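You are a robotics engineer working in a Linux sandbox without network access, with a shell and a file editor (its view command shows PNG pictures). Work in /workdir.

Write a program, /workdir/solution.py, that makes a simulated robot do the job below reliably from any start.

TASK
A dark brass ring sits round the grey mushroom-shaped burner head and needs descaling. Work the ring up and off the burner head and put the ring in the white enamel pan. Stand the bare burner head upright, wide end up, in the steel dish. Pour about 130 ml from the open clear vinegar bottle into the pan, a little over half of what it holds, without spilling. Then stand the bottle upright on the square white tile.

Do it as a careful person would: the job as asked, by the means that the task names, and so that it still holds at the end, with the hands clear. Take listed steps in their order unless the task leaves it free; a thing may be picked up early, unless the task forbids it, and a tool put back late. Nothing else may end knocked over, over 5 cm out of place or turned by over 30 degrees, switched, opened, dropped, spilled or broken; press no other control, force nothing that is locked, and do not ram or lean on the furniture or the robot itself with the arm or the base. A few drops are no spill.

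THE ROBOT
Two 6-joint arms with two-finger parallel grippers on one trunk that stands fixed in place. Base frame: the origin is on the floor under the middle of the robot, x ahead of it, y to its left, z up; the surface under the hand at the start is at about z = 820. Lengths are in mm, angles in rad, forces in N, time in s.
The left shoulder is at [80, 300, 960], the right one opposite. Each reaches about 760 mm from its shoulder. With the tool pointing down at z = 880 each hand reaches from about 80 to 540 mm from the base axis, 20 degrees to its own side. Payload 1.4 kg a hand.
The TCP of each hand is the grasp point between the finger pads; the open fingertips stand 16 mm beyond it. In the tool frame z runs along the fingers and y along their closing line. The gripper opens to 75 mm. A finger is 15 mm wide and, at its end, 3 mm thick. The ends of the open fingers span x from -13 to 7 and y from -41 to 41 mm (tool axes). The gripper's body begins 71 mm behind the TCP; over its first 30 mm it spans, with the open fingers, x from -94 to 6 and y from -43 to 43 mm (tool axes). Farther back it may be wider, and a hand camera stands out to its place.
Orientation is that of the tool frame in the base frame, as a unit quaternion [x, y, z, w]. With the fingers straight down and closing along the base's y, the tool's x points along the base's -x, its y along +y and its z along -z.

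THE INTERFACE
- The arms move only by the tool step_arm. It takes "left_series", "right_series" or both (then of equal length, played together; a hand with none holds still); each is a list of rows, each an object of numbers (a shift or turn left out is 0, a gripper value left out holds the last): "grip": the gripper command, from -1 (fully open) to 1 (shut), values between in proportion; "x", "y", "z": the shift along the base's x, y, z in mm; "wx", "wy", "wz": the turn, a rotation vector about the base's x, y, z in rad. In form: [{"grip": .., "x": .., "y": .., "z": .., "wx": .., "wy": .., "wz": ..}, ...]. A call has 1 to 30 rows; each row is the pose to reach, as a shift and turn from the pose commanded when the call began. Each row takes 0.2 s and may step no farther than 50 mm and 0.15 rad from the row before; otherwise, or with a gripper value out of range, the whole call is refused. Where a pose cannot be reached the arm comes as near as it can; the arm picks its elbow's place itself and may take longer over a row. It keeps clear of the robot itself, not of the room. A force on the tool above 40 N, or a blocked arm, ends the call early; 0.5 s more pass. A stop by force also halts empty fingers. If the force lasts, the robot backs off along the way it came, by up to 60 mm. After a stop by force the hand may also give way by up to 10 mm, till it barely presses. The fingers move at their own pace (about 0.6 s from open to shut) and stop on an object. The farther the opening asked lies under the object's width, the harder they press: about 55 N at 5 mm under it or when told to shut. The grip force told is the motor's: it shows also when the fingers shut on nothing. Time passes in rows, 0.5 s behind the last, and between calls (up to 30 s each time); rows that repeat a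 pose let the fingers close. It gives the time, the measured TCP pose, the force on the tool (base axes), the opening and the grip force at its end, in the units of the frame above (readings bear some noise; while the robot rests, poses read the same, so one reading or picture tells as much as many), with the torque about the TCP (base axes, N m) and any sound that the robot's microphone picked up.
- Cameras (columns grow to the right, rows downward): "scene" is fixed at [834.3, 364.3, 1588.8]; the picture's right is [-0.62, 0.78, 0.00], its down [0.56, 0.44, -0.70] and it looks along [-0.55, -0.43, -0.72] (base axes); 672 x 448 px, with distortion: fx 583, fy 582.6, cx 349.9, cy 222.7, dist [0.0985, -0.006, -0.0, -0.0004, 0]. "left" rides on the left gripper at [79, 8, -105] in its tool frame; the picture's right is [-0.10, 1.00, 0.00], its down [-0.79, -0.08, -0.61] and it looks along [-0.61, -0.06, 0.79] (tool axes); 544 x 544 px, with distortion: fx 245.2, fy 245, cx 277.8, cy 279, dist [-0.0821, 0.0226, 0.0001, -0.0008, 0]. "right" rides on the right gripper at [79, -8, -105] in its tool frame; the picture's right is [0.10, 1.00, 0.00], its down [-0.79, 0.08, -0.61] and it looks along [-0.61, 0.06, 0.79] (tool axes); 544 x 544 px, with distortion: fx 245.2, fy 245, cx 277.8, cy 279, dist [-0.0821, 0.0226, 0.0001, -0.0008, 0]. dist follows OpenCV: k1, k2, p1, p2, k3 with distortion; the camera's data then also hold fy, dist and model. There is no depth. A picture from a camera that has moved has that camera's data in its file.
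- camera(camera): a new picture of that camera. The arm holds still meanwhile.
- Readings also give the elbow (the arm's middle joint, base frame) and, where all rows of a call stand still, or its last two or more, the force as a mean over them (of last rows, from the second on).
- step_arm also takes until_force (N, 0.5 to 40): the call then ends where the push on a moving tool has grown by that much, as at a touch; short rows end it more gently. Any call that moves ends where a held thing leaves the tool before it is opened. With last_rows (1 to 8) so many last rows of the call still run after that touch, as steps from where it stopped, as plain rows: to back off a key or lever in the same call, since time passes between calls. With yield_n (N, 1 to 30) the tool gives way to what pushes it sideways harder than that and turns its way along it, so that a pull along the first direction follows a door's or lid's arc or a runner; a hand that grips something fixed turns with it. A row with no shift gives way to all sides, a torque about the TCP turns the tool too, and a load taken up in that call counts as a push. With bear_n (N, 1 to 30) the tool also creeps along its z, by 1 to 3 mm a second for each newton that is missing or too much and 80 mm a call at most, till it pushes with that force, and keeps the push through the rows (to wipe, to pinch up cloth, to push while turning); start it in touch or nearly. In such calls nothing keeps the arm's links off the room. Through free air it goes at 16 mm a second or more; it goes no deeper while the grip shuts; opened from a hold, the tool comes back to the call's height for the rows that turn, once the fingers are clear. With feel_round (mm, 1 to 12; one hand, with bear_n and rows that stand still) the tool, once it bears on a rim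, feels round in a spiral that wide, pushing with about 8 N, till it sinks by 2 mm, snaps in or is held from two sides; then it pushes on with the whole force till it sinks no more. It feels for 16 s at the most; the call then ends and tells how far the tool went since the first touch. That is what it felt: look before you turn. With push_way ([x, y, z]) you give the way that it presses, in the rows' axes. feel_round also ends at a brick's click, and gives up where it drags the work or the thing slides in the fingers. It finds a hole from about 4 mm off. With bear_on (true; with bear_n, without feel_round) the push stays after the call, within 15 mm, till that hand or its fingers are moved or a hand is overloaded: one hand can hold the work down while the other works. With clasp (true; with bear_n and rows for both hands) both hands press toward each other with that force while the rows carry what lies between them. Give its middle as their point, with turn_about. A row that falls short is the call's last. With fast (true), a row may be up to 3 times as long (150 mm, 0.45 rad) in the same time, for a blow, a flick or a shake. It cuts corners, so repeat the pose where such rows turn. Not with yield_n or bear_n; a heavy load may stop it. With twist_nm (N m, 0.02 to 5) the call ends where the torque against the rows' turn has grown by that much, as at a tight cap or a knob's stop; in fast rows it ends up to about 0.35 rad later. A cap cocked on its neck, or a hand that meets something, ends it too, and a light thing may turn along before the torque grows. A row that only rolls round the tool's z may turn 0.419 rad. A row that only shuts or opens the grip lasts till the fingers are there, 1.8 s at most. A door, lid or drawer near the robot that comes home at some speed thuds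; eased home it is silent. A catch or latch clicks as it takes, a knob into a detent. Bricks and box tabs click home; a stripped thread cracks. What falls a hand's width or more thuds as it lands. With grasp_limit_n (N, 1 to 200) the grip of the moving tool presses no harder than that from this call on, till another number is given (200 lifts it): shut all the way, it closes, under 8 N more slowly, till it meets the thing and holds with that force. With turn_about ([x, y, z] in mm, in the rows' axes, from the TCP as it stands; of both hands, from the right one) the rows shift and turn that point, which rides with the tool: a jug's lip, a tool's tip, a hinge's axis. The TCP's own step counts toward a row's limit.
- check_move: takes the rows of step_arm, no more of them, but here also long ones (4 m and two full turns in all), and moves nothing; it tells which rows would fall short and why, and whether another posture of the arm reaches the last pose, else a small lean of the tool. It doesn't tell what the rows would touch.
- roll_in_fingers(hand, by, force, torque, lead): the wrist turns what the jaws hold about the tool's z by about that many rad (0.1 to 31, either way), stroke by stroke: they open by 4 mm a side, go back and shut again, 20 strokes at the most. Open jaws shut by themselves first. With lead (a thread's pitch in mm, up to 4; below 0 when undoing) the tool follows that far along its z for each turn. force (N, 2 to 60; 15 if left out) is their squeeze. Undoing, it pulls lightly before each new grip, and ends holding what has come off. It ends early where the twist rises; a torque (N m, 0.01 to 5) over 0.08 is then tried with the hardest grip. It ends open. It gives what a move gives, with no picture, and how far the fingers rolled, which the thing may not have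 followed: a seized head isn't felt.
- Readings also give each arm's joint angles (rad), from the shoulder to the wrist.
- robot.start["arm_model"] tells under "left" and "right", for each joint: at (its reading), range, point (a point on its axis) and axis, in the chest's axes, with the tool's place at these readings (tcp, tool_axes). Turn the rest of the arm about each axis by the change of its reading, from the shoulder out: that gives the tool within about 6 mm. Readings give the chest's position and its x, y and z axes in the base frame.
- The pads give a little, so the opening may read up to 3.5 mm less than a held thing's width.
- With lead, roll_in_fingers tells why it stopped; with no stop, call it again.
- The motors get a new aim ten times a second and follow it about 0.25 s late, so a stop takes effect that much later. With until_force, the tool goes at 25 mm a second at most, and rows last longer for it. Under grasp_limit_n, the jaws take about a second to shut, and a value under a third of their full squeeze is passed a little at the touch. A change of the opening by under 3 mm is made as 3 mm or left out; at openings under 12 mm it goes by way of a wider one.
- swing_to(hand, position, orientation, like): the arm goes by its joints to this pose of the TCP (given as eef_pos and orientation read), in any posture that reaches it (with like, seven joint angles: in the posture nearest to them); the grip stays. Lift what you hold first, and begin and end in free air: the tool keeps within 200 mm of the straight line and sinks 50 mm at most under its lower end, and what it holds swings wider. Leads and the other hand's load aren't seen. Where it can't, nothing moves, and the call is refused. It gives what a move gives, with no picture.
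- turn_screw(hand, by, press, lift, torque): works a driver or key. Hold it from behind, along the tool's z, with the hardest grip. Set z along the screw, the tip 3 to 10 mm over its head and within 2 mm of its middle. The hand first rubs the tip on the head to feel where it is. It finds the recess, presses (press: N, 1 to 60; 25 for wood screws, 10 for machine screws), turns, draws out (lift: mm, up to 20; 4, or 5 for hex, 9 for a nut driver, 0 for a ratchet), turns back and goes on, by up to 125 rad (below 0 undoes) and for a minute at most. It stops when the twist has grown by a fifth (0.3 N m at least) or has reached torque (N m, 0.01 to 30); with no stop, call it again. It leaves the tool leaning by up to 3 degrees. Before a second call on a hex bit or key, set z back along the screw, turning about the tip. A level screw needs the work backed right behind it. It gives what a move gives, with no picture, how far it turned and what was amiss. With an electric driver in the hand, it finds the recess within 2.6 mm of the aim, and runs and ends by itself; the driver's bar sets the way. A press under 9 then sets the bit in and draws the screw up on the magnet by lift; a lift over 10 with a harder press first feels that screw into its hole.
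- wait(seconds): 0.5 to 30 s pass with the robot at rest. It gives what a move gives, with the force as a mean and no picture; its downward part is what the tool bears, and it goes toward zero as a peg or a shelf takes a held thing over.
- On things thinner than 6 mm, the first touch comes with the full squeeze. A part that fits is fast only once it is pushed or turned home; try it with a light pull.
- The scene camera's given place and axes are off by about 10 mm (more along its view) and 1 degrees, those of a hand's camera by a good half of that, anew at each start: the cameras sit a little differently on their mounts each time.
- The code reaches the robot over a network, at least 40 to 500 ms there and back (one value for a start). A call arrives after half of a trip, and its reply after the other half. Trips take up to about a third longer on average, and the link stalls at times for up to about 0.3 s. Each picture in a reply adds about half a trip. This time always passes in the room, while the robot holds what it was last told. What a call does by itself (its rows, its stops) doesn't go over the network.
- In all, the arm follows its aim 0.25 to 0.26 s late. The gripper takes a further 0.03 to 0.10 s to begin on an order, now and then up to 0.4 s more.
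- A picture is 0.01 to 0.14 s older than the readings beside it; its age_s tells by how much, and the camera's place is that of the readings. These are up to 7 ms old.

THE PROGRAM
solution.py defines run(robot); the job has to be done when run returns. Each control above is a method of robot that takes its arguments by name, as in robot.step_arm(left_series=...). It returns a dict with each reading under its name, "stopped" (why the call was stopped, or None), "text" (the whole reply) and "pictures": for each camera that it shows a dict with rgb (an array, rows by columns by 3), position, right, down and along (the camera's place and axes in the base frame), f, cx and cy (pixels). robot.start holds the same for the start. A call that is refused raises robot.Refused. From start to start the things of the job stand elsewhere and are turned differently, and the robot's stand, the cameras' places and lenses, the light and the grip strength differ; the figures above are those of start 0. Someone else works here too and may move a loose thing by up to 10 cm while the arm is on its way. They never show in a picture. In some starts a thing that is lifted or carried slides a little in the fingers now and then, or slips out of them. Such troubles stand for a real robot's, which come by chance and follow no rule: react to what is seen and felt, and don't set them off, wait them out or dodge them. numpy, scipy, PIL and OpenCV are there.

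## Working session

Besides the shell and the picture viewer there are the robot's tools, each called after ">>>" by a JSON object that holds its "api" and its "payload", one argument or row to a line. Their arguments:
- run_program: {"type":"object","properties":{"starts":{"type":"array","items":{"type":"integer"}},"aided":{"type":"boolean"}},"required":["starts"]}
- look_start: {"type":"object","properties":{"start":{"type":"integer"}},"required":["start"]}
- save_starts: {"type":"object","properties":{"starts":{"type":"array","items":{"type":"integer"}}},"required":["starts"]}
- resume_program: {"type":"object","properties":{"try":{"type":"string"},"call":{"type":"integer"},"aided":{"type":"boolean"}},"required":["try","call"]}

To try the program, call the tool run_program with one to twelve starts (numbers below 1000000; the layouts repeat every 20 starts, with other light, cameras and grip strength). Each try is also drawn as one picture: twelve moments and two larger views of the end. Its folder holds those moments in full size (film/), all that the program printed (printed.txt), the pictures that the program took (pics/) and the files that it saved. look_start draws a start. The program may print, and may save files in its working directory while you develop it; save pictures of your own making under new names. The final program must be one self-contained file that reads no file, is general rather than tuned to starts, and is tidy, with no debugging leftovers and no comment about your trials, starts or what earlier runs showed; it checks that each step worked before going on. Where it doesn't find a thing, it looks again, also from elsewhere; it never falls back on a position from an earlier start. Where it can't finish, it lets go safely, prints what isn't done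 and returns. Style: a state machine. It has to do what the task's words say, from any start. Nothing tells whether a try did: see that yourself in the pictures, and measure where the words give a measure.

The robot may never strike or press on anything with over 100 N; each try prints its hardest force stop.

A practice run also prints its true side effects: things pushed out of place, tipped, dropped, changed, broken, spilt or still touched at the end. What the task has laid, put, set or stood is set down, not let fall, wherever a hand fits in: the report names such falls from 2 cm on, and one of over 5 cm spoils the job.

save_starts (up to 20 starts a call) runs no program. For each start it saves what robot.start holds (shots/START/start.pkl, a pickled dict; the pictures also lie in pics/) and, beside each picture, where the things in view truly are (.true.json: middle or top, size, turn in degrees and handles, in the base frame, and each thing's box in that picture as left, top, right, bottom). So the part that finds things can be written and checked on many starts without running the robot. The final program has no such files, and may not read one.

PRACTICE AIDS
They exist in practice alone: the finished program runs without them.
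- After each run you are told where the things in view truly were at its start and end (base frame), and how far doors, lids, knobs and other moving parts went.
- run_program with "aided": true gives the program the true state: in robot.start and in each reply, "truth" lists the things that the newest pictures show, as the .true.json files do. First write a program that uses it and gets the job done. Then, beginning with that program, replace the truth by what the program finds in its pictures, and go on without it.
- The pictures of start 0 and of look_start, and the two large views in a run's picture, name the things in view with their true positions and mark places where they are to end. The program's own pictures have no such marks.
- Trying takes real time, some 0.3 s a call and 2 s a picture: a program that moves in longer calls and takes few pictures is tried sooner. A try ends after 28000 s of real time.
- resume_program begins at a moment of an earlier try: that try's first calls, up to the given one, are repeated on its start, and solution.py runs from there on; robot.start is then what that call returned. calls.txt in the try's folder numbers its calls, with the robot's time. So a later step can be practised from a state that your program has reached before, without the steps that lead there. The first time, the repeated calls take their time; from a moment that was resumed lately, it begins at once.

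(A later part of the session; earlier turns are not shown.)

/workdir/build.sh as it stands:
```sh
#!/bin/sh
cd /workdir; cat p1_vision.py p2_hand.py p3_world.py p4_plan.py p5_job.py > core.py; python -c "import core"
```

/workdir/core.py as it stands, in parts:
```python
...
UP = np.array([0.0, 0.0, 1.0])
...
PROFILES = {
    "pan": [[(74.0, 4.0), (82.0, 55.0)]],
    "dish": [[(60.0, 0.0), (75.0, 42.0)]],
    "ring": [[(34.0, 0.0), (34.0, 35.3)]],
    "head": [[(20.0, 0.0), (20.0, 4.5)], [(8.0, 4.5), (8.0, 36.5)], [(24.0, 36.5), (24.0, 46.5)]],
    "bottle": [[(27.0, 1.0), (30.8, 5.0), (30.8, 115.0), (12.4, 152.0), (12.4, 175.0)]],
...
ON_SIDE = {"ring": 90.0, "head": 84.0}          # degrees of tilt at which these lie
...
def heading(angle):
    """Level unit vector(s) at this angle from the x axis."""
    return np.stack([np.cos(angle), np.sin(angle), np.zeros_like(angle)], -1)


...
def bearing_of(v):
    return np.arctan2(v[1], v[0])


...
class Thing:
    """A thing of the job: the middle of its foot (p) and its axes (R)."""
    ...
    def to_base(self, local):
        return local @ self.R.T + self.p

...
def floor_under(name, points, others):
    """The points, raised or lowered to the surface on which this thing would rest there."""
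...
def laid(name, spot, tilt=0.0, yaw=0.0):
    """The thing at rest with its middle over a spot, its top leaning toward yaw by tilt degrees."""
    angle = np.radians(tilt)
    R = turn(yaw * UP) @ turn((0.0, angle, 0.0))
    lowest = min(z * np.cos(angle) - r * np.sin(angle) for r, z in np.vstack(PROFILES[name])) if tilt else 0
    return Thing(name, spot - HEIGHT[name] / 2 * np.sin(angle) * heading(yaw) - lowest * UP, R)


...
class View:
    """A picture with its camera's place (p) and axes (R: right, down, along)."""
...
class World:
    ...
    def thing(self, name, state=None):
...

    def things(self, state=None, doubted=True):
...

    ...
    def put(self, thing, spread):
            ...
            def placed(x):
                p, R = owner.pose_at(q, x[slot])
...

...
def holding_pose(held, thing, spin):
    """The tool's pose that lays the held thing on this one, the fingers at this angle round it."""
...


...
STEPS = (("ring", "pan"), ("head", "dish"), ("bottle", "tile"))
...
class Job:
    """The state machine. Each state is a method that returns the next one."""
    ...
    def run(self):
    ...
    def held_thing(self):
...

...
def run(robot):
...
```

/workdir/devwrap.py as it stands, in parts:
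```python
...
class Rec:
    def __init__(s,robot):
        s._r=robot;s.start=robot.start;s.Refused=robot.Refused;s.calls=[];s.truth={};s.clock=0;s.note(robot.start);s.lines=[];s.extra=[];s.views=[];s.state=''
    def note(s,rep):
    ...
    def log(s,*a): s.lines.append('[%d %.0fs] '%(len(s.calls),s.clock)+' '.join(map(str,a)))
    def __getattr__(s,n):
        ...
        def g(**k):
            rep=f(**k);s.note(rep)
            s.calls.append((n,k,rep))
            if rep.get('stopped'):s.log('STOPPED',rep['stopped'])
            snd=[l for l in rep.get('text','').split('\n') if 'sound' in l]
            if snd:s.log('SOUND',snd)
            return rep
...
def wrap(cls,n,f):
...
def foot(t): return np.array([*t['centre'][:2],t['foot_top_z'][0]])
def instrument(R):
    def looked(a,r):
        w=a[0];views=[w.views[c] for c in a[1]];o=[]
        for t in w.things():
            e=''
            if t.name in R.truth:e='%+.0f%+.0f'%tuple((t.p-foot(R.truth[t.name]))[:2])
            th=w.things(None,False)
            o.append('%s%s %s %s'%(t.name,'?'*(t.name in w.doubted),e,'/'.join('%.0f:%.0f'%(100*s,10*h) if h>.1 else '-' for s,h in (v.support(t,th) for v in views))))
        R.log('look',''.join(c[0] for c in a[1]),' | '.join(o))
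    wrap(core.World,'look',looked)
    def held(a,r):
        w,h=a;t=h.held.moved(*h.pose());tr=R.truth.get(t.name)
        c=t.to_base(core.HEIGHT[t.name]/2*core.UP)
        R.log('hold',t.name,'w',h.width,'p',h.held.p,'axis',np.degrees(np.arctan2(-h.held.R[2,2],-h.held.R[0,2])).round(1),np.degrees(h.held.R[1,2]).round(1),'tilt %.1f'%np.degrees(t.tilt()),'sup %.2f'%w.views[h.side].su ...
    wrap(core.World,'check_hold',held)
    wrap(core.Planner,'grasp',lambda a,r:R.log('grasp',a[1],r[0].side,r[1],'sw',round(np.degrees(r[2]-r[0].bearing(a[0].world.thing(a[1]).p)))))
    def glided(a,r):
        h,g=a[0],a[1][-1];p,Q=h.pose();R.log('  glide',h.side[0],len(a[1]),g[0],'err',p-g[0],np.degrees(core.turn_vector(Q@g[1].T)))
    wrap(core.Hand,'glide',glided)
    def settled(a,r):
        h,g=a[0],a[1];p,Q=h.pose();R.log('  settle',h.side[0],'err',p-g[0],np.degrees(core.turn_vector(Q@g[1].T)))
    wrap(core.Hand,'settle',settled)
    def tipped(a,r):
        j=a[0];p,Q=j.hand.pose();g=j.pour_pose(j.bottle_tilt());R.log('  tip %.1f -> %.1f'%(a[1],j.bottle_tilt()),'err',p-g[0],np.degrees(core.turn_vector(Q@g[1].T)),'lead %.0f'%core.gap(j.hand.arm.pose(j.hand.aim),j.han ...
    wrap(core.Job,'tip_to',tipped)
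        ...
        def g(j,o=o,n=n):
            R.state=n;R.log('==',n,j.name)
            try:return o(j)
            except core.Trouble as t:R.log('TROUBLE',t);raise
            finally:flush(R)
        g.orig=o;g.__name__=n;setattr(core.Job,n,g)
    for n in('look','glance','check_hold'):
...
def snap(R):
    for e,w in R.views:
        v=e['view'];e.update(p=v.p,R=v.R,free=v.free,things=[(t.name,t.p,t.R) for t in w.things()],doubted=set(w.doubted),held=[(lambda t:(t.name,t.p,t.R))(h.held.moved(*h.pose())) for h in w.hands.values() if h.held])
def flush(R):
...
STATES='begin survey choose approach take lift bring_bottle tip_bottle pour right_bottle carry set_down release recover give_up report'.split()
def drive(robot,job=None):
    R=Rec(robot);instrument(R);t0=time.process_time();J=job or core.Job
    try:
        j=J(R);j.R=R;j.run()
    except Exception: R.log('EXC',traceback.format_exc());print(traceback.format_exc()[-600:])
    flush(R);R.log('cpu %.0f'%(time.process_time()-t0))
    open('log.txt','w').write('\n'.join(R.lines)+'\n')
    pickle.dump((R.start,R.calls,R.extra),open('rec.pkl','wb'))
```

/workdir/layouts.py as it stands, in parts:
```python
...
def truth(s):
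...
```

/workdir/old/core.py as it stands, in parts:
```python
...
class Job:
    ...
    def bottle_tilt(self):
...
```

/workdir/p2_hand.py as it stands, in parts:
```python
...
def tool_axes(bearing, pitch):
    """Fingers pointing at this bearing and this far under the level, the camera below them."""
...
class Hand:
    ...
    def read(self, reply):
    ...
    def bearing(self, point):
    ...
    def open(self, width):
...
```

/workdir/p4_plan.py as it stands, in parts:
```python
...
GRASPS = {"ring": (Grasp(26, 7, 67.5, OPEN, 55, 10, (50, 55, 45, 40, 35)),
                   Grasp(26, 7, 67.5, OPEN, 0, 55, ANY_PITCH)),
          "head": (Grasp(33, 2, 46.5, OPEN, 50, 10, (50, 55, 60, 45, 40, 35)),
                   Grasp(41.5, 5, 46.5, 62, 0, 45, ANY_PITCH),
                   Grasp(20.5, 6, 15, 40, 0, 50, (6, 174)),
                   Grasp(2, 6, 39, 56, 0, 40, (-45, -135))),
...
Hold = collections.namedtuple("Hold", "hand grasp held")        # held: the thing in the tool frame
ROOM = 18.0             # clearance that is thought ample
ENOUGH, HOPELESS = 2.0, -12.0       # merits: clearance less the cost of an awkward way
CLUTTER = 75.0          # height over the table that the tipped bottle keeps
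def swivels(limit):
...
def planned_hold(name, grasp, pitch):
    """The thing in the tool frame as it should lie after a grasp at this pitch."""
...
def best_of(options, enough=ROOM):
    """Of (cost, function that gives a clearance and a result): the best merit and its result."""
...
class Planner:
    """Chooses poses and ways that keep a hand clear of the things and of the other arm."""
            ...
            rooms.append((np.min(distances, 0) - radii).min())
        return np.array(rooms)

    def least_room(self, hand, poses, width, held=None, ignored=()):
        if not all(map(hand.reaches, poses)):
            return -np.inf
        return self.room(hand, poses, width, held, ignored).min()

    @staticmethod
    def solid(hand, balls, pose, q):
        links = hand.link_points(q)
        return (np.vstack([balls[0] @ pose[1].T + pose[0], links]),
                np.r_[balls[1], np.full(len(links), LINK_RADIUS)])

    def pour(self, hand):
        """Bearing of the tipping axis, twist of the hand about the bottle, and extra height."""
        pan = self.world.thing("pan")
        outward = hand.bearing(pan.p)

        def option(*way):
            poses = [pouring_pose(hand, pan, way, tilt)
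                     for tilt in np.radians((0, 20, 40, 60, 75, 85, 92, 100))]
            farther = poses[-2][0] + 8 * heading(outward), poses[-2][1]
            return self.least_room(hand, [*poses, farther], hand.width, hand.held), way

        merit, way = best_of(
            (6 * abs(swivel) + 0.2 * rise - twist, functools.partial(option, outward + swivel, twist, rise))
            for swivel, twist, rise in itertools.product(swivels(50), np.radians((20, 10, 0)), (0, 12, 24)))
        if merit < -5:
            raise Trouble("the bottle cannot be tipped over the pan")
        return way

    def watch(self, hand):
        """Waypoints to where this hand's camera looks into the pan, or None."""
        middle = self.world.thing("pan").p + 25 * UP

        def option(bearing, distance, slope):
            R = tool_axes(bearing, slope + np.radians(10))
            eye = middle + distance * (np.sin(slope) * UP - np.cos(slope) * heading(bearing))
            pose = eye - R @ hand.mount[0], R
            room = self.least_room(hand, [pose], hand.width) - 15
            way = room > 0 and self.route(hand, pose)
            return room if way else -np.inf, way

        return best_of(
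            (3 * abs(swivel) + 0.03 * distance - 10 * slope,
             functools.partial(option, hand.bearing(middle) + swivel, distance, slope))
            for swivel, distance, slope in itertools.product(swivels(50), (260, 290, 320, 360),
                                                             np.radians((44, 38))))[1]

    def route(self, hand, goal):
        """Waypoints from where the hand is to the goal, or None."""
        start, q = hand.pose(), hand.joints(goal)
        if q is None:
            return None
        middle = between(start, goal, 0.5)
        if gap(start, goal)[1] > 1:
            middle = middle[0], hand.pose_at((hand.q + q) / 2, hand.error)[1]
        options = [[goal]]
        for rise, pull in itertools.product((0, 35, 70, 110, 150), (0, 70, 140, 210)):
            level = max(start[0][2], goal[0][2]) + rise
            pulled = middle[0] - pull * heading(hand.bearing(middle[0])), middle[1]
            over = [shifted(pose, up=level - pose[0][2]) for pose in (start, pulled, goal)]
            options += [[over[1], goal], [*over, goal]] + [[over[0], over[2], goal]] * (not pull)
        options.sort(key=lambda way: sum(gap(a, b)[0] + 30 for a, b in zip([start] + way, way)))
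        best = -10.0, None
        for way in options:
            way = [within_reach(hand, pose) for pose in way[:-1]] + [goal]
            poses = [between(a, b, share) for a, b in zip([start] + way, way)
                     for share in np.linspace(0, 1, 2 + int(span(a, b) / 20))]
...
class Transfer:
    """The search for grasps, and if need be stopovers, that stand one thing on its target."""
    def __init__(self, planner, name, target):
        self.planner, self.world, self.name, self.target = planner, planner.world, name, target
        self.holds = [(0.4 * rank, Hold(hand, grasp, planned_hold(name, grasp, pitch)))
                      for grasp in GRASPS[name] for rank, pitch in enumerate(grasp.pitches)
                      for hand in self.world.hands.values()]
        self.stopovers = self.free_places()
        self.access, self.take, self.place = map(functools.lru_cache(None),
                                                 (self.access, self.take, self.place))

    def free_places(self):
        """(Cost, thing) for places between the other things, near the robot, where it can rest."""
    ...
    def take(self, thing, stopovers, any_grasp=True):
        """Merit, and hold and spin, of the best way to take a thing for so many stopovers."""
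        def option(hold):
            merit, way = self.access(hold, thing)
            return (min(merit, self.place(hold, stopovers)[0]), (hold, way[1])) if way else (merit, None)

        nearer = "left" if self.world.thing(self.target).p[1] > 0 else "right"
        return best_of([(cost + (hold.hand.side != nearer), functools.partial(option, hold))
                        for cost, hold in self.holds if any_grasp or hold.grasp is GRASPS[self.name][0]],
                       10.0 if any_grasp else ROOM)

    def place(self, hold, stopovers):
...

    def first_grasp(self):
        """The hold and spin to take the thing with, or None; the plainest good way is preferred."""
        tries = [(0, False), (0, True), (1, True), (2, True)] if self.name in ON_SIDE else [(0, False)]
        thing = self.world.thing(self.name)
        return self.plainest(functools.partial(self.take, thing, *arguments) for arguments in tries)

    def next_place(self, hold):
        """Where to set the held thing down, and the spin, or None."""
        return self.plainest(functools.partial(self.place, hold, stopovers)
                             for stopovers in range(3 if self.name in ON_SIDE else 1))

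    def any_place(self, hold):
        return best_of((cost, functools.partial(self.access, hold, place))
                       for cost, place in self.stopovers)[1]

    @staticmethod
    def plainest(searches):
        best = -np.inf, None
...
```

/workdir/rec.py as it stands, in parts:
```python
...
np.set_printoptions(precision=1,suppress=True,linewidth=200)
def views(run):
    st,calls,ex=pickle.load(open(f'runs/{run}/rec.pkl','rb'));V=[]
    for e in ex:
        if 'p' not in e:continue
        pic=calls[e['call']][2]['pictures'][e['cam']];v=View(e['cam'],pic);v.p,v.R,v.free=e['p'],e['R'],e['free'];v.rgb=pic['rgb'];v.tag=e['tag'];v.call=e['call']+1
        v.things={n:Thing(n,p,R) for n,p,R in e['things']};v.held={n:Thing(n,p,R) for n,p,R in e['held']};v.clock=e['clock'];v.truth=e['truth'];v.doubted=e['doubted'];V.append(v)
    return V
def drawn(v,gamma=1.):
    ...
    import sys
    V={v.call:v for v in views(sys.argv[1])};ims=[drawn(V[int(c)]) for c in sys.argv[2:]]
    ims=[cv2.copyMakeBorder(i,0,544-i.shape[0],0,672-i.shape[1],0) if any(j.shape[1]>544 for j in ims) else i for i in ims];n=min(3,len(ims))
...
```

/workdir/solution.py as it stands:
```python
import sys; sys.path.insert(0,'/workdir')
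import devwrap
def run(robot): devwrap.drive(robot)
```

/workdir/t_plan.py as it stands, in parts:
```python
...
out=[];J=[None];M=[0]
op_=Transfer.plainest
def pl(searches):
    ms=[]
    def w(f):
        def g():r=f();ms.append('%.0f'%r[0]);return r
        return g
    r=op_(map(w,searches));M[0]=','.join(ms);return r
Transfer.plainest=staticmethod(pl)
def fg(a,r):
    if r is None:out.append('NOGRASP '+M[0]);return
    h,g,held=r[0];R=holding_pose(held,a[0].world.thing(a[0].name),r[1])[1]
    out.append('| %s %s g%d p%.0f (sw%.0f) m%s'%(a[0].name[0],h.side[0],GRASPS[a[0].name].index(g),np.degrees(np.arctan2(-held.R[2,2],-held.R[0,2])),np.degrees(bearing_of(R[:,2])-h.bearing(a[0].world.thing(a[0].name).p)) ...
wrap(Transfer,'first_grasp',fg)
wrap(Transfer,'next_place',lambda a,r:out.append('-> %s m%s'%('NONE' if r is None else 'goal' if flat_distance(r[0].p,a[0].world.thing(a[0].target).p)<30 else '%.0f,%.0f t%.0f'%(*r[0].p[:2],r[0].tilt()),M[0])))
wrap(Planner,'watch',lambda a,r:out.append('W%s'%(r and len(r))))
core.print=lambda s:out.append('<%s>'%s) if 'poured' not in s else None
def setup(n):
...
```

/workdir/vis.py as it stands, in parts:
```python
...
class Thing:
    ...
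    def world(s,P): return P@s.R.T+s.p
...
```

```bash
cd /workdir; grep -h "grasp bottle" runs/013*/log.txt runs/009*/log.txt | cut -d']' -f2 | sort | uniq -c; sed -i 's/ENOUGH, HOPELESS = 2.0, -12.0 /ENOUGH, HOPELESS = 0.0, -12.0 /' p4_plan.py; ./build.sh; cat > t_watch.py <<'E'
from t_plan import *
def w(s,hand):
    middle = s.world.thing("pan").p + 25 * UP
    for d in (260,290,320,360,400):
      for slope,more in((44,10),(38,10),(38,5)):
        o=[]
        for sw in swivels(50):
            b=hand.bearing(middle)+sw;sl=np.radians(slope);R = tool_axes(b, sl + np.radians(more))
            eye = middle + d * (np.sin(sl) * UP - np.cos(sl) * heading(b));pose = eye - R @ hand.mount[0], R
            r=s.least_room(hand,[pose],hand.width);o.append('   .' if r<-100 else '%4.0f'%r)
        print(d,slope,more,*o)
Planner.watch=w
for n in (18,):setup(n).run()
E
python3 t_watch.py; grep -h "dose\|glide l" runs/009_start29/log.txt runs/008_start29/log.txt 2>/dev/null | tail -12 | cut -c1-150
```

```text
     17  grasp bottle right 20 sw 0
260 44 10    .    .    .    .    .    .    .    .    .    .    .
260 38 10    .    .    .    .    .    .    .    .    .    .    .
260 38 5    .    .    .    .    .    .    .    .    .    .    .
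290 44 10    .    .    .    .    .    .    .    .    .    .    .
290 38 10    .    .    .    .    .    .    .    .    .    .    .
290 38 5    .    .    .    .    .    .    .    .    .    .    .
320 44 10    .    .    .    .    .    .    .    .    .    .    .
320 38 10    .    .    .    .    .    .    .    .    .    .    .
320 38 5    .    .    .    .    .    .    .    .    .    .    .
360 44 10    .    .    .    .    .    .    .    .    .    .    .
360 38 10    .    .    .    .    .    .    .    .    .    .    .
360 38 5    .    .    .    .   57   35    .    .    .    .    .
400 44 10    .    .    .    .    .    .    .    .    .    .    .
400 38 10    .    .    .    .   84   60    .    .    .    .    .
400 38 5    .    .    .    .   86   61   34    .    .    .    .
[1 4s]   glide l 2 [ 369.2  217.1 1060. ] err [-1.2  1.2  1.3] [ 0.2  0.  -0. ]
[110 182s]   glide l 1 [ 532.7  -11.1 1046.5] err [-0.2 -0.2  2.4] [ 0.1 -0.  -0.1]
[121 196s] dose tilt 74.1 true 73 rise 0.0 onsets [] vol 0
[124 203s] dose tilt 80.2 true 79 rise 0.2 onsets [] vol 0
[127 211s] dose tilt 86.1 true 85 rise 0.9 onsets [] vol 47
[130 218s] dose tilt 89.4 true 88 rise 2.1 onsets [84.5] vol 78
[133 225s] dose tilt 91.8 true 91 rise 4.7 onsets [84.5 82.6] vol 119
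[136 231s] dose tilt 92.5 true 91 rise 4.9 onsets [84.5 82.6 83.1] vol 131
[138 238s]   glide l 1 [ 369.2  217.1 1060. ] err [-1.4  0.6 -1.1] [ 0.  -0.1 -0. ]
```

```bash
cd /workdir; python3 - <<'E'
s=open('p4_plan.py').read()
s=s.replace('''        def option(bearing, distance, slope):
            R = tool_axes(bearing, slope + np.radians(10))
''','''        def option(bearing, distance, slope, pitch):
            R = tool_axes(bearing, pitch)
''')
s=s.replace('''            (3 * abs(swivel) + 0.03 * distance - 10 * slope,
             functools.partial(option, hand.bearing(middle) + swivel, distance, slope))
            for swivel, distance, slope in itertools.product(swivels(50), (260, 290, 320, 360),
                                                             np.radians((44, 38))))[1]
''','''            (3 * abs(swivel) + 0.03 * distance - 10 * pitch,
             functools.partial(option, hand.bearing(middle) + swivel, distance, slope, pitch))
            for swivel, distance, (slope, pitch) in itertools.product(
                swivels(50), (260, 290, 320, 360, 400), np.radians(((44, 54), (38, 48), (38, 43)))))[1]
''')
s=s.replace('''        nearer = "left" if self.world.thing(self.target).p[1] > 0 else "right"
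        return best_of([(cost + (hold.hand.side != nearer), functools.partial(option, hold))
                        for cost, hold in self.holds if any_grasp or hold.grasp is GRASPS[self.name][0]],
                       10.0 if any_grasp else ROOM)
''','''        return best_of([(cost, functools.partial(option, hold)) for cost, hold in self.holds
                        if any_grasp or hold.grasp is GRASPS[self.name][0]], 10.0 if any_grasp else ROOM)
''')
s=s.replace('''        self.holds = [(0.4 * rank, Hold(hand, grasp, planned_hold(name, grasp, pitch)))
                      for grasp in GRASPS[name] for rank, pitch in enumerate(grasp.pitches)
                      for hand in self.world.hands.values()]
''','''        across = 5.0 if name == "bottle" else 1.0       # cost of a target on the other hand's side
        self.holds = [(0.4 * rank + across * (hand.sign * self.world.thing(target).p[1] < 0),
                       Hold(hand, grasp, planned_hold(name, grasp, pitch)))
                      for grasp in GRASPS[name] for rank, pitch in enumerate(grasp.pitches)
                      for hand in self.world.hands.values()]
''')
open('p4_plan.py','w').write(s)
E
./build.sh; cat > t_fall.py <<'E'
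from t_plan import *
core.STEPS=STEPS[:2]
seed=int(sys.argv[1]);name=sys.argv[2];rng=np.random.default_rng(seed)
for k in range(int(sys.argv[3])):
    n=rng.integers(20);j=setup(n);w=j.world;w.ring_lifted=True;j.dose.done=True
    b=w.thing('head').p;tg=w.thing({'head':'dish','ring':'pan'}[name])
    if name=='head':w.put(Thing('ring',w.thing('pan').p+4*UP),1);j.placed.add('ring')
    else:core.STEPS=STEPS[:1]
    while 1:
        inside=rng.random()<.5
        spot=tg.p+heading(rng.uniform(0,7))*rng.uniform(10,50) if inside else b+(tg.p-b)*rng.uniform(-.2,.7)+np.r_[rng.normal(size=2)*55,0]
        tilt=rng.choice([84,84,84,84,180,0] if name=='head' else [90,90,90,0,30])
        t=laid(name,floor_under(name,spot,w.things()),tilt,rng.uniform(0,7))
        P=t.to_base(np.vstack([r*heading(np.arange(24)*np.pi/12)+z*UP for r,z in np.vstack(PROFILES[name])]))
        d=min(o.distance(P).min() for o in w.things() if o.name!=name)
        if d>-.5 and spot[0]>b[0]-120:break
    w.put(t,1);j.begin=j.choose;t0=time.time();j.run()
    print(n,'in' if inside else 'out',t.middle()[:2].round(),'t%d y%.0f'%(tilt,np.degrees(bearing_of(t.R[:,2]))),*out,'%.0fs'%(time.time()-t0),flush=True)
E
(timeout 500 python3 t_fall.py 1 head 24 > v/f1.txt &  timeout 500 python3 t_fall.py 2 ring 16 > v/f2.txt; wait); cat v/f1.txt v/f2.txt | cut -c1-260
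```

```text
9 out [560. -63.] t0 y0 | h l g0 p50 (sw10) m1 -> goal m18 0s
15 in [456.  82.] t84 y54 | h l g1 p45 (sw-77) m-12,2 -> goal m18 0s
9 in [495.  44.] t84 y112 | h l g1 p125 (sw-33) m-12,9 -> goal m16 1s
15 in [461. 141.] t180 y-153 | h l g3 p-45 (sw-60) m-12,-12,7 -> 434,-179 t84 m-12,14 | h r g1 p45 (sw91) m-12,16 -> goal m18 3s
5 out [666. 140.] t84 y16 | h l g3 p-45 (sw38) m-12,-12,1 -> 455,85 t84 m-12,9 | h l g1 p125 (sw-82) m-12,10 -> goal m16 2s
14 in [484. 152.] t84 y-18 | h l g3 p-45 (sw1) m-12,-12,13 -> 429,-60 t84 m-12,-0,12 | h r g1 p125 (sw82) m-12,14 -> goal m16 5s
4 in [644. 189.] t84 y-155 | h l g1 p125 (sw32) m-12,15 -> goal m16 0s
19 in [481. 141.] t180 y-44 | h l g3 p-45 (sw-60) m-12,-12,7 -> 367,-12 t84 m-12,0 | h l g1 p35 (sw-77) m-12,2 -> goal m18 5s
17 out [ 547. -115.] t84 y-15 | h l g3 p-45 (sw24) m-12,-12,9 -> 430,36 t84 m-12,9 | h l g1 p125 (sw-83) m-12,10 -> goal m16 2s
16 in [438. 198.] t0 y0 | h r g0 p35 (sw40) m7 -> goal m17 <release: the right hand has no free way> <survey: the right hand has no free way> 3s
5 out [525.  24.] t180 y-37 | h l g3 p-45 (sw60) m-12,-12,9 -> 455,85 t84 m-12,9 | h l g1 p125 (sw-82) m-12,10 -> goal m16 2s
19 out [ 499. -106.] t0 y0 | h r g1 p35 (sw-0) m-1,7 -> goal m18 1s
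16 out [509. -86.] t0 y0 | h l g0 p50 (sw0) m18 -> goal m18 0s
16 out [503.  15.] t84 y72 | h l g1 p35 (sw-64) m-12,0 -> goal m18 1s
13 in [565. 156.] t84 y42 | h l g3 p-45 (sw56) m-12,-12,10 -> 477,2 t84 m-12,0 | h l g1 p125 (sw-76) m-12,5 -> goal m16 5s
8 out [478.  -5.] t84 y-12 | h l g3 p-45 (sw23) m-12,-12,11 -> 493,5 t84 m-12,0 | h l g1 p125 (sw-76) m-12,5 -> goal m16 5s
8 out [639.  70.] t0 y0 | h l g1 p45 (sw0) m-1,5 -> goal m18 1s
3 in [491. 149.] t0 y0 | h r g0 p45 (sw30) m8 -> goal m18 0s
5 out [550. -57.] t84 y-177 | h l g1 p125 (sw35) m-12,15 -> goal m16 0s
13 out [463. -72.] t84 y147 | h r g1 p45 (sw-54) m-12,16 -> goal m16 0s
8 in [595. 158.] t84 y126 | h l g1 p125 (sw-35) m-12,7 -> goal m16 0s
6 out [513.  60.] t180 y-164 | h r g3 p-45 (sw-60) m-12,-12,10 -> 435,-74 t84 m-12,11 | h l g1 p125 (sw-10) m-12,15 -> goal m16 4s
11 in [413. 191.] t84 y118 | h l g1 p125 (sw-39) m-12,3 -> goal m16 0s
17 out [434. -17.] t180 y118 | h l g3 p-45 (sw60) m-12,-12,9 -> 430,36 t84 m-12,9 | h l g1 p125 (sw-83) m-12,10 -> goal m16 2s
16 in [641.   2.] t90 y-119 NOGRASP -12,-12,-12,-12 0s
16 in [649.  18.] t0 y0 | r r g1 p35 (sw-0) m-0,6 -> goal m9 1s
6 in [593.  64.] t90 y170 | r l g1 p135 (sw12) m-12,-0,2 -> goal m0 1s
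4 out [611. -45.] t0 y0 | r l g1 p45 (sw-10) m-1,10 -> goal m10 1s
11 out [354.  45.] t90 y-87 | r r g1 p135 (sw38) m-12,-12,13 -> 375,80 t0 m-12,13 | r l g0 p50 (sw0) m14 -> goal m14 2s
17 out [565. -56.] t0 y0 | r r g0 p50 (sw-20) m-3,-0,-0,-0 -> goal m14 2s
11 in [615.   9.] t90 y-160 | r r g1 p135 (sw-8) m-12,-10,13 -> 375,80 t0 m-12,13 | r l g0 p50 (sw0) m14 -> goal m14 2s
16 out [501.  74.] t90 y15 | r l g1 p6 (sw-60) m-12,-12,1 -> 428,57 t90 m-12,17 | r l g1 p45 (sw82) m-12,18 -> goal m18 2s
2 out [536.  69.] t90 y31 | r l g1 p6 (sw-46) m-12,-12,-6,-6 -> 469,-110 t90 m-12,6 | r l g1 p35 (sw-28) m-12,7 -> goal m9 5s
7 in [547. -50.] t0 y0 | r r g0 p50 (sw-10) m-2,3 -> goal m14 2s
10 out [567.  -1.] t90 y91 | r l g1 p35 (sw-50) m-12,-2,2 -> goal m9 1s
19 in [575. -31.] t30 y-28 | r r g1 p35 (sw-7) m-12,7 -> goal m9 1s
10 in [653.  25.] t90 y128 | r l g1 p135 (sw-14) m-12,-6,8 -> 422,66 t0 m-5,13 | r l g0 p50 (sw10) m13 -> goal m14 1s
4 in [654.  27.] t90 y3 NOGRASP -12,-12,-12,-12 0s
17 in [608. -39.] t90 y-114 | r r g1 p145 (sw21) m-12,-10,-1,-1 -> 459,21 t90 m-8,17 | r r g1 p45 (sw-53) m-12,18 -> goal m18 3s
0 out [622. 142.] t90 y-134 | r l g1 p45 (sw46) m-12,-0,-12,-12 -> goal m18 1s
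```

```bash
cd /workdir; python3 - <<'E'
s=open('p4_plan.py').read()
a=s.index('    def first_grasp');
s=s[:a]+'''    def first_grasp(self):
        """The hold and spin to take the thing with, or None."""
        thing = self.world.thing(self.name)
        options = [(0, functools.partial(self.take, thing, 0, False))]
        if self.name in ON_SIDE:
            options += [(7 + 4 * count, functools.partial(self.take, thing, count)) for count in range(3)]
        return best_of(options, 8.0)[1]

    def next_place(self, hold):
        """Where to set the held thing down, and the spin, or None."""
        return best_of([(8 * count, functools.partial(self.place, hold, count))
                        for count in range(3 if self.name in ON_SIDE else 1)], 2.0)[1]

    def any_place(self, hold):
        return best_of((cost, functools.partial(self.access, hold, place))
                       for cost, place in self.stopovers)[1]
'''
s=s.replace('''ENOUGH, HOPELESS = 0.0, -12.0       # merits: clearance less the cost of an awkward way
''','''HOPELESS = -18.0        # merit (clearance less the cost of an awkward way) that rules a way out
''')
s=s.replace('''        for rise, pull in itertools.product((0, 35, 70, 110, 150), (0, 70, 140, 210)):
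            level = max(start[0][2], goal[0][2]) + rise
''','''        low, high = sorted((start[0][2], goal[0][2]))
        for level, pull in itertools.product((low, *(high + np.array([0, 35, 70, 110, 150]))),
                                             (0, 70, 140, 210)):
''')
open('p4_plan.py','w').write(s)
s=open('t_plan.py').read()
a=s.index('op_=Transfer');b=s.index('def fg')
s=s[:a]+'''ob=core.best_of
def bo(*a,**k):
    r=ob(*a,**k);M[0]='%.0f'%r[0];return r
core.best_of=bo
'''+s[b:]
open('t_plan.py','w').write(s)
E
./build.sh; python3 t_plan.py | cut -c1-150 | sed -n '4,6p;9,10p;12p;19p'; (timeout 500 python3 t_fall.py 1 head 20 > v/f1.txt &  timeout 500 python3 t_fall.py 2 ring 16 > v/f2.txt; wait); cat v/f1.txt v/f2.txt | cut -c1-200
```

```text
3 | r r g0 p35 (sw0) m2 -> goal m4 | h r g0 p50 (sw-10) m16 -> goal m18 | b r g0 p20 (sw-0) m18 W1 -> goal m18 6.4s
4 | r l g1 p45 (sw0) m3 -> goal m10 | h l g0 p50 (sw20) m16 -> goal m18 | b r g0 p20 (sw0) m18 W1 -> goal m18 1.3s
5 | r l g1 p45 (sw0) m3 -> goal m10 | h l g0 p50 (sw20) m16 -> goal m18 | b r g0 p20 (sw0) m18 W1 -> goal m18 1.3s
8 | r r g1 p45 (sw-0) m10 -> goal m16 | h l g0 p45 (sw20) m15 -> goal m18 | b r g0 p20 (sw0) m18 W1 -> goal m18 1.2s
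9 | r r g0 p45 (sw10) m10 -> goal m11 | h r g0 p55 (sw-0) m12 -> goal m17 | b r g0 p20 (sw-0) m18 W1 -> goal m18 1.3s
11 | r r g0 p50 (sw-10) m12 -> goal m14 | h l g0 p50 (sw30) m15 -> goal m18 | b r g0 p20 (sw-0) m15 W1 -> goal m15 1.7s
18 | r r g0 p45 (sw0) m10 -> goal m11 | h r g0 p50 (sw0) m17 -> goal m18 | b r g0 p20 (sw-0) m18 W1 -> goal m18 1.0s
9 out [560. -63.] t0 y0 | h l g1 p45 (sw0) m11 -> goal m18 0s
15 in [456.  82.] t84 y54 | h l g2 p6 (sw-5) m2 -> 434,-77 t84 m0 | h l g1 p125 (sw-54) m2 -> goal m16 6s
9 in [495.  44.] t84 y112 | h l g1 p135 (sw-32) m4 -> 504,-188 t84 m6 | h r g1 p45 (sw-52) m9 -> goal m18 3s
15 in [461. 141.] t180 y-153 | h l g3 p-45 (sw-60) m-4 -> 434,-179 t84 m6 | h r g1 p45 (sw91) m9 -> goal m18 4s
5 out [666. 140.] t84 y16 | h l g3 p-45 (sw38) m-10 -> 455,85 t84 m1 | h l g1 p135 (sw-80) m4 -> 466,107 t0 m7 | h l g0 p40 (sw-0) m15 -> goal m18 2s
14 in [484. 152.] t84 y-18 | h l g3 p-45 (sw1) m2 -> 429,-60 t84 m-4 | h r g1 p125 (sw82) m7 -> goal m16 6s
4 in [644. 189.] t84 y-155 | h l g1 p125 (sw32) m8 -> goal m16 0s
19 in [481. 141.] t180 y-44 | h l g3 p-45 (sw-60) m-4 -> 373,-122 t84 m-7 | h l g3 p-45 (sw-10) m1 -> 367,-12 t84 m-6 | h l g3 p-45 (sw88) m1 <approach: the left hand has no free way> | h l g3 p-45 (s
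17 out [ 547. -115.] t84 y-15 | h l g3 p-45 (sw24) m-2 -> 430,36 t84 m1 | h l g1 p125 (sw-83) m3 -> goal m16 3s
16 in [438. 198.] t0 y0 | h l g1 p45 (sw0) m11 -> goal m18 0s
5 out [525.  24.] t180 y-37 | h l g3 p-45 (sw60) m-2 -> 455,85 t84 m1 | h l g1 p135 (sw-80) m4 -> 466,107 t0 m7 | h l g0 p40 (sw-0) m15 -> goal m18 4s
19 out [ 499. -106.] t0 y0 | h r g1 p35 (sw-0) m0 -> goal m18 2s
16 out [509. -86.] t0 y0 | h l g0 p50 (sw0) m18 -> goal m18 0s
16 out [503.  15.] t84 y72 | h l g2 p6 (sw17) m4 -> 432,63 t84 m7 | h l g1 p45 (sw80) m9 -> goal m18 2s
13 in [565. 156.] t84 y42 | h l g3 p-45 (sw56) m-1 -> 482,-133 t84 m-6 | h r g1 p45 (sw80) m4 -> goal m16 7s
8 out [478.  -5.] t84 y-12 | h l g3 p-45 (sw23) m0 -> 484,14 t84 m-6 | h l g2 p6 (sw-28) m-0 -> 528,38 t84 m8 | h l g1 p45 (sw52) m10 -> goal m18 9s
8 out [639.  70.] t0 y0 | h l g0 p50 (sw0) m-1 -> goal m18 1s
3 in [491. 149.] t0 y0 | h r g0 p45 (sw30) m8 -> goal m18 0s
5 out [550. -57.] t84 y-177 | h l g1 p125 (sw35) m8 -> goal m16 0s
13 out [463. -72.] t84 y147 | h r g1 p45 (sw-54) m8 -> goal m16 0s
16 in [641.   2.] t90 y-119 NOGRASP -18 0s
16 in [649.  18.] t0 y0 | r r g0 p40 (sw-0) m-0 -> goal m8 2s
6 in [593.  64.] t90 y170 | r l g1 p135 (sw12) m-7 -> 421,127 t0 m6 | r l g0 p50 (sw-0) m14 -> goal m14 2s
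4 out [611. -45.] t0 y0 | r l g1 p45 (sw-10) m3 -> goal m10 1s
11 out [354.  45.] t90 y-87 | r r g1 p135 (sw38) m2 -> 375,80 t0 m5 | r l g0 p50 (sw0) m14 -> goal m14 2s
17 out [565. -56.] t0 y0 | r r g0 p50 (sw-20) m-3 -> goal m14 3s
11 in [615.   9.] t90 y-160 | r r g1 p135 (sw-8) m2 -> 375,80 t0 m5 | r l g0 p50 (sw0) m14 -> goal m14 3s
16 out [501.  74.] t90 y15 | r l g1 p6 (sw-60) m-10 -> 428,57 t90 m9 | r l g1 p45 (sw82) m11 -> goal m18 2s
2 out [536.  69.] t90 y31 | r l g1 p6 (sw-46) m-17 -> 469,-110 t90 m-2 | r l g1 p135 (sw-54) m5 -> 469,-110 t90 m-2 | r l g1 p135 (sw-54) m5 -> 469,-110 t90 m-2 | r l g1 p135 (sw-54) m5 -> 469,-110 t9
7 in [547. -50.] t0 y0 | r r g0 p50 (sw-10) m-2 -> goal m14 3s
10 out [567.  -1.] t90 y91 | r l g1 p35 (sw-50) m-9 -> goal m9 1s
19 in [575. -31.] t30 y-28 | r r g1 p35 (sw-7) m0 -> goal m9 2s
10 in [653.  25.] t90 y128 | r l g1 p135 (sw-14) m-3 -> 422,66 t0 m5 | r l g0 p50 (sw10) m13 -> goal m14 1s
4 in [654.  27.] t90 y3 NOGRASP -18 0s
17 in [608. -39.] t90 y-114 | r r g1 p145 (sw21) m-12 -> 459,21 t90 m9 | r r g1 p45 (sw-53) m11 -> goal m18 4s
0 out [622. 142.] t90 y-134 | r l g1 p45 (sw46) m-7 -> goal m18 1s
```

```bash
cd /workdir; python3 - <<'E'
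s=open('p4_plan.py').read()
a=s.index('    def first_grasp');
s=s[:a]+'''    @staticmethod
    def plainest(searches):
        """The way of the first search that finds a clear one, else a tight one, else any, or None."""
        for needed in (0.0, HOPELESS / 2, HOPELESS):
            for search_way in searches:
                merit, way = search_way()
                if merit > needed:
                    return way
        return None

    def first_grasp(self):
        """The hold and spin to take the thing with, or None."""
        thing = self.world.thing(self.name)
        return self.plainest([functools.partial(self.take, thing, 0, False),
                              *(functools.partial(self.take, thing, count) for count in self.counts)])

    def next_place(self, hold):
        """Where to set the held thing down, and the spin, or None."""
        return self.plainest([functools.partial(self.place, hold, count) for count in self.counts])

    def any_place(self, hold):
        return best_of((cost, functools.partial(self.access, hold, place))
                       for cost, place in self.stopovers)[1]
'''
s=s.replace('''        self.stopovers = self.free_places()
''','''        self.stopovers = self.free_places()
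        self.counts = range(3 if name in ON_SIDE else 1)        # of stopovers that may be made
''')
open('p4_plan.py','w').write(s)
s=open('t_plan.py').read()
a=s.index('ob=core');b=s.index('def fg')
s=s[:a]+'''op_=Transfer.plainest
def pl(searches):
    ms={}
    def w(k,f):
        def g():r=f();ms[k]='%.0f'%r[0];return r
        return g
    r=op_([w(*a) for a in enumerate(searches)]);M[0]=','.join(ms.values());return r
Transfer.plainest=staticmethod(pl)
'''+s[b:]
open('t_plan.py','w').write(s)
E
./build.sh; python3 t_plan.py | cut -c1-150 | sed -n '4,6p'; (timeout 550 python3 t_fall.py 3 head 70 > v/f1.txt &  timeout 550 python3 t_fall.py 4 ring 50 > v/f2.txt; wait); for f in v/f1.txt v/f2.txt; do awk -F'|' '{print NF-1}' $f | sort | uniq -c | tr '\n' ' '; echo; grep -E '<|NO|\|.*\|.*\|' $f | cut -c1-300; done
```

```text
3 | r r g0 p35 (sw0) m2 -> goal m4 | h r g0 p50 (sw-10) m16 -> goal m18 | b r g0 p20 (sw-0) m18 W1 -> goal m18 1.4s
4 | r l g0 p40 (sw10) m3 -> goal m4 | h l g0 p50 (sw20) m16 -> goal m18 | b r g0 p20 (sw0) m18 W1 -> goal m18 1.3s
5 | r l g0 p40 (sw10) m3 -> goal m4 | h l g0 p50 (sw20) m16 -> goal m18 | b r g0 p20 (sw0) m18 W1 -> goal m18 1.3s
     37 1      29 2       4 3 
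11 out [505. -85.] t84 y14 | h l g3 p-45 (sw61) m-18,-18,9 -> 352,69 t84 m-18,-4,11 | h l g2 p6 (sw-27) m-18,-3,16 -> 389,100 t84 m-18,16 | h l g1 p45 (sw91) m-18,17 -> goal m18 5s
7 in [420.  91.] t180 y-16 | h l g3 p-45 (sw70) m-18,-18,8 -> 365,-55 t84 m-18,-1,11 | h l g2 p6 (sw-28) m-18,-6,13 -> 413,-43 t84 m-18,16 | h l g1 p45 (sw52) m-18,17 -> goal m18 9s
3 out [497. 152.] t180 y30 | h l g3 p-45 (sw-80) m-18,-18,-1,7 -> 456,-43 t84 m-18,-1,11 | h r g2 p174 (sw-3) m-18,-1,12 -> 480,-87 t84 m-18,8 | h l g1 p125 (sw-16) m-18,15 -> goal m16 12s
7 out [ 413. -102.] t84 y-2 | h l g3 p-45 (sw45) m-18,-13,13 -> 365,-55 t84 m-18,-1,11 | h l g2 p6 (sw-28) m-18,-6,13 -> 413,-43 t84 m-18,16 | h l g1 p45 (sw52) m-18,17 -> goal m18 8s
     16 0      20 1      14 2 
18 out [ 496. -136.] t90 y18 NOGRASP -18,-18,-18,-18 <approach: no hand can bring the ring to the pan> NOGRASP -18,-18,-18,-18 <approach: no hand can bring the ring to the pan> NOGRASP -18,-18,-18,-18 <approach: no hand can bring the ring to the pan> NOGRASP -18,-18,-18,-18 <approach: no hand can br
17 in [632.  -2.] t90 y77 NOGRASP -18,-18,-18,-18 0s
18 in [692. -98.] t90 y-8 NOGRASP -18,-18,-18,-18 0s
9 in [666. -93.] t90 y-92 NOGRASP -18,-18,-18,-18 0s
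15 out [613. -88.] t90 y59 NOGRASP -18,-18,-18,-18 0s
12 out [523.  18.] t90 y29 NOGRASP -18,-18,-18,-18 <approach: no hand can bring the ring to the pan> NOGRASP -18,-18,-18,-18 <approach: no hand can bring the ring to the pan> NOGRASP -18,-18,-18,-18 <approach: no hand can bring the ring to the pan> NOGRASP -18,-18,-18,-18 <approach: no hand can brin
0 out [531.  66.] t90 y5 NOGRASP -18,-18,-18,-18 <approach: no hand can bring the ring to the pan> NOGRASP -18,-18,-18,-18 <approach: no hand can bring the ring to the pan> NOGRASP -18,-18,-18,-18 <approach: no hand can bring the ring to the pan> NOGRASP -18,-18,-18,-18 <approach: no hand can bring 
6 in [648.  99.] t90 y68 NOGRASP -18,-18,-18,-18 0s
13 in [695. -28.] t90 y-52 NOGRASP -18,-18,-18,-18 0s
6 out [740.  67.] t90 y-133 NOGRASP -18,-18,-18,-18 <approach: no hand can bring the ring to the pan> NOGRASP -18,-18,-18,-18 <approach: no hand can bring the ring to the pan> NOGRASP -18,-18,-18,-18 <approach: no hand can bring the ring to the pan> NOGRASP -18,-18,-18,-18 <approach: no hand can bri
6 in [653.  75.] t90 y-48 NOGRASP -18,-18,-18,-18 0s
19 in [603.  -4.] t90 y61 NOGRASP -18,-18,-18,-18 0s
0 out [644. -10.] t90 y6 NOGRASP -18,-18,-18,-18 0s
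3 in [715.  11.] t30 y7 NOGRASP -18,-18,-18,-18 0s
15 out [ 486. -170.] t90 y7 NOGRASP -18,-18,-18,-18 <approach: no hand can bring the ring to the pan> NOGRASP -18,-18,-18,-18 <approach: no hand can bring the ring to the pan> NOGRASP -18,-18,-18,-18 <approach: no hand can bring the ring to the pan> NOGRASP -18,-18,-18,-18 <approach: no hand can bri
15 in [ 647. -105.] t90 y107 NOGRASP -18,-18,-18,-18 0s
```

```bash
cd /workdir; python3 - <<'E'
s=open('devwrap.py').read()
s=s.replace('''            rep=f(**k);s.note(rep)
            s.calls.append((n,k,rep))
''','''            rep=(s.tamper(n,k,f) if s.tamper else None) or f(**k);s.note(rep)
            s.calls.append((n,k,{**rep,'pictures':{c:{a:b for a,b in p.items() if a!='rgb'} for c,p in (rep.get('pictures') or {}).items()}}))
''')
s=s.replace("s.views=[];s.state=''","s.views=[];s.state='';s.tamper=None;s.job=None")
s=s.replace("if t.name in R.truth:e='%+.0f%+.0f'%tuple((t.p-foot(R.truth[t.name]))[:2])",
"if t.name in R.truth:e='%+.0f%+.0f'%tuple((t.middle()-R.truth[t.name]['centre'])[:2])+('(t%.0f/%s z%+.0f)'%(t.tilt(),R.truth[t.name].get('tilt'),t.middle()[2]-R.truth[t.name]['centre'][2]) if t.tilt()>1 or (R.truth[t.name].get('tilt') or 0)>3 else '')\n            elif t.tilt()>1:e='(t%.0f)'%t.tilt()")
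s=s.replace("'tilt %.1f'%np.degrees(t.tilt())","'tilt %.1f'%t.tilt()").replace("'true tilt',tr['tilt']","'true tilt',tr.get('tilt')")
a=s.index("    wrap(core.Planner,'grasp'");b=s.index("    def glided")
s=s[:a]+'''    def fg(a,r):
        if r is None:return R.log('NOGRASP')
        h,g,held=r[0];t=a[0].world.thing(a[0].name);Q=core.holding_pose(held,t,r[1])[1]
        R.log('grasp',t.name,t.middle(),'t%.0f'%t.tilt(),h.side,'g%d p%.0f sw%.0f'%(core.GRASPS[t.name].index(g),np.degrees(np.arctan2(-held.R[2,2],-held.R[0,2])),np.degrees(core.bearing_of(Q[:,2])-h.bearing(t.p))))
    wrap(core.Transfer,'first_grasp',fg)
    wrap(core.Transfer,'next_place',lambda a,r:R.log('place',r and (r[0].middle(),round(r[0].tilt()))))
'''+s[b:]
s=s.replace("j.bottle_tilt()","j.held_thing().tilt()")
s=s.replace("free=v.free,","free=cv2.imencode('.png',v.free)[1],")
s=s.replace("            finally:flush(R)\n","            finally:flush(R);open('log.txt','w').write('\\n'.join(R.lines)+'\\n')\n")
s=s.replace("def drive(robot,job=None):\n    R=Rec(robot);","def drive(robot,job=None,tamper=None):\n    R=Rec(robot);R.tamper=tamper and tamper(R);")
s=s.replace("j=J(R);j.R=R;","j=J(R);j.R=R;R.job=j;")
s=s.replace("pickle.dump((R.start,R.calls,R.extra)","pickle.dump(({k:v for k,v in R.start.items() if k!='pictures'},R.calls,R.extra)")
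s+='''
def dropper(names):
    """practice harness: lets go of each of these things once, somewhere in its first carry"""
    def make(R):
        rng=np.random.default_rng(int(R.start['pictures']['scene']['rgb'].sum()));left=set(names)
        def tamper(n,k,f):
            j=R.job
            if n!='step_arm' or R.state!='carry' or j.name not in left or j.hand.side+'_series' not in k:return
            key=j.hand.side+'_series';rows=k[key];left.discard(j.name);at=int(len(rows)*rng.uniform(.15,.8))
            R.log('DROP',j.name,at,len(rows))
            f(**{key:[{**r,**({'grip':-1.} if i>=at else {})} for i,r in enumerate(rows[:at+3])]})
            rep=dict(f(**{key:[{'grip':1.}]*2}));rep['stopped']='(harness) the held thing left the tool';return rep
        return tamper
    return make
'''
open('devwrap.py','w').write(s)
s=open('rec.py').read()
s=s.replace("pic=calls[e['call']][2]['pictures'][e['cam']];v=View(e['cam'],pic);v.p,v.R,v.free=e['p'],e['R'],e['free'];",
"pic=calls[e['call']][2]['pictures'][e['cam']]\n        if 'rgb' not in pic:pic={**pic,'rgb':cv2.imread(f\"runs/{run}/pics/{e['call']+1:03d}_{e['cam']}.png\")[...,::-1]}\n        v=View(e['cam'],pic);v.p,v.R,v.free=e['p'],e['R'],e['free'] if e['free'].shape[-1]>100 and e['free'].ndim==2 else cv2.imdecode(e['free'],0);")
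s=s.replace("def views(run):","def views(run,want=None):").replace("if 'p' not in e:continue","if 'p' not in e or (want and e['call']+1 not in want):continue").replace("views(sys.argv[1])","views(sys.argv[1],list(map(int,sys.argv[2:])))")
open('rec.py','w').write(s)
E
cat > dev_drop.py <<'E'
import sys; sys.path.insert(0,'/workdir')
import devwrap,core
class J(core.Job):
    def approach(s):
        if s.name=='bottle':return None
        return core.Job.approach(s)
def run(robot): devwrap.drive(robot,J,devwrap.dropper(('ring','head')))
E
cp dev_drop.py solution.py
cat > story.py <<'E'
import sys,re
for run in sys.argv[1:]:
    print('##',run)
    last=None
    for l in open(f'{run}/log.txt').read().split('\n'):
        t=l.split('] ',1)[-1];c=l.split()[0][1:] if l else ''
        if t.startswith(('grasp','place','NOGRASP','TROUBLE','DROP','EXC','SOUND','cpu','  shut')):print('  ',c,t[:110])
        elif t.startswith('look') and ('?' in t or '(t' in t):
            x=' | '.join(p.strip() for p in t[9:].split('|') if '?' in p or '(t' in p)
            k=re.sub(r'[^a-z?]','',x)
            if k!=last:print('  ',c,'  look',x[:130])
            last=k
        elif t.startswith('look'):last=None
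E
```

```text
(no output)
```

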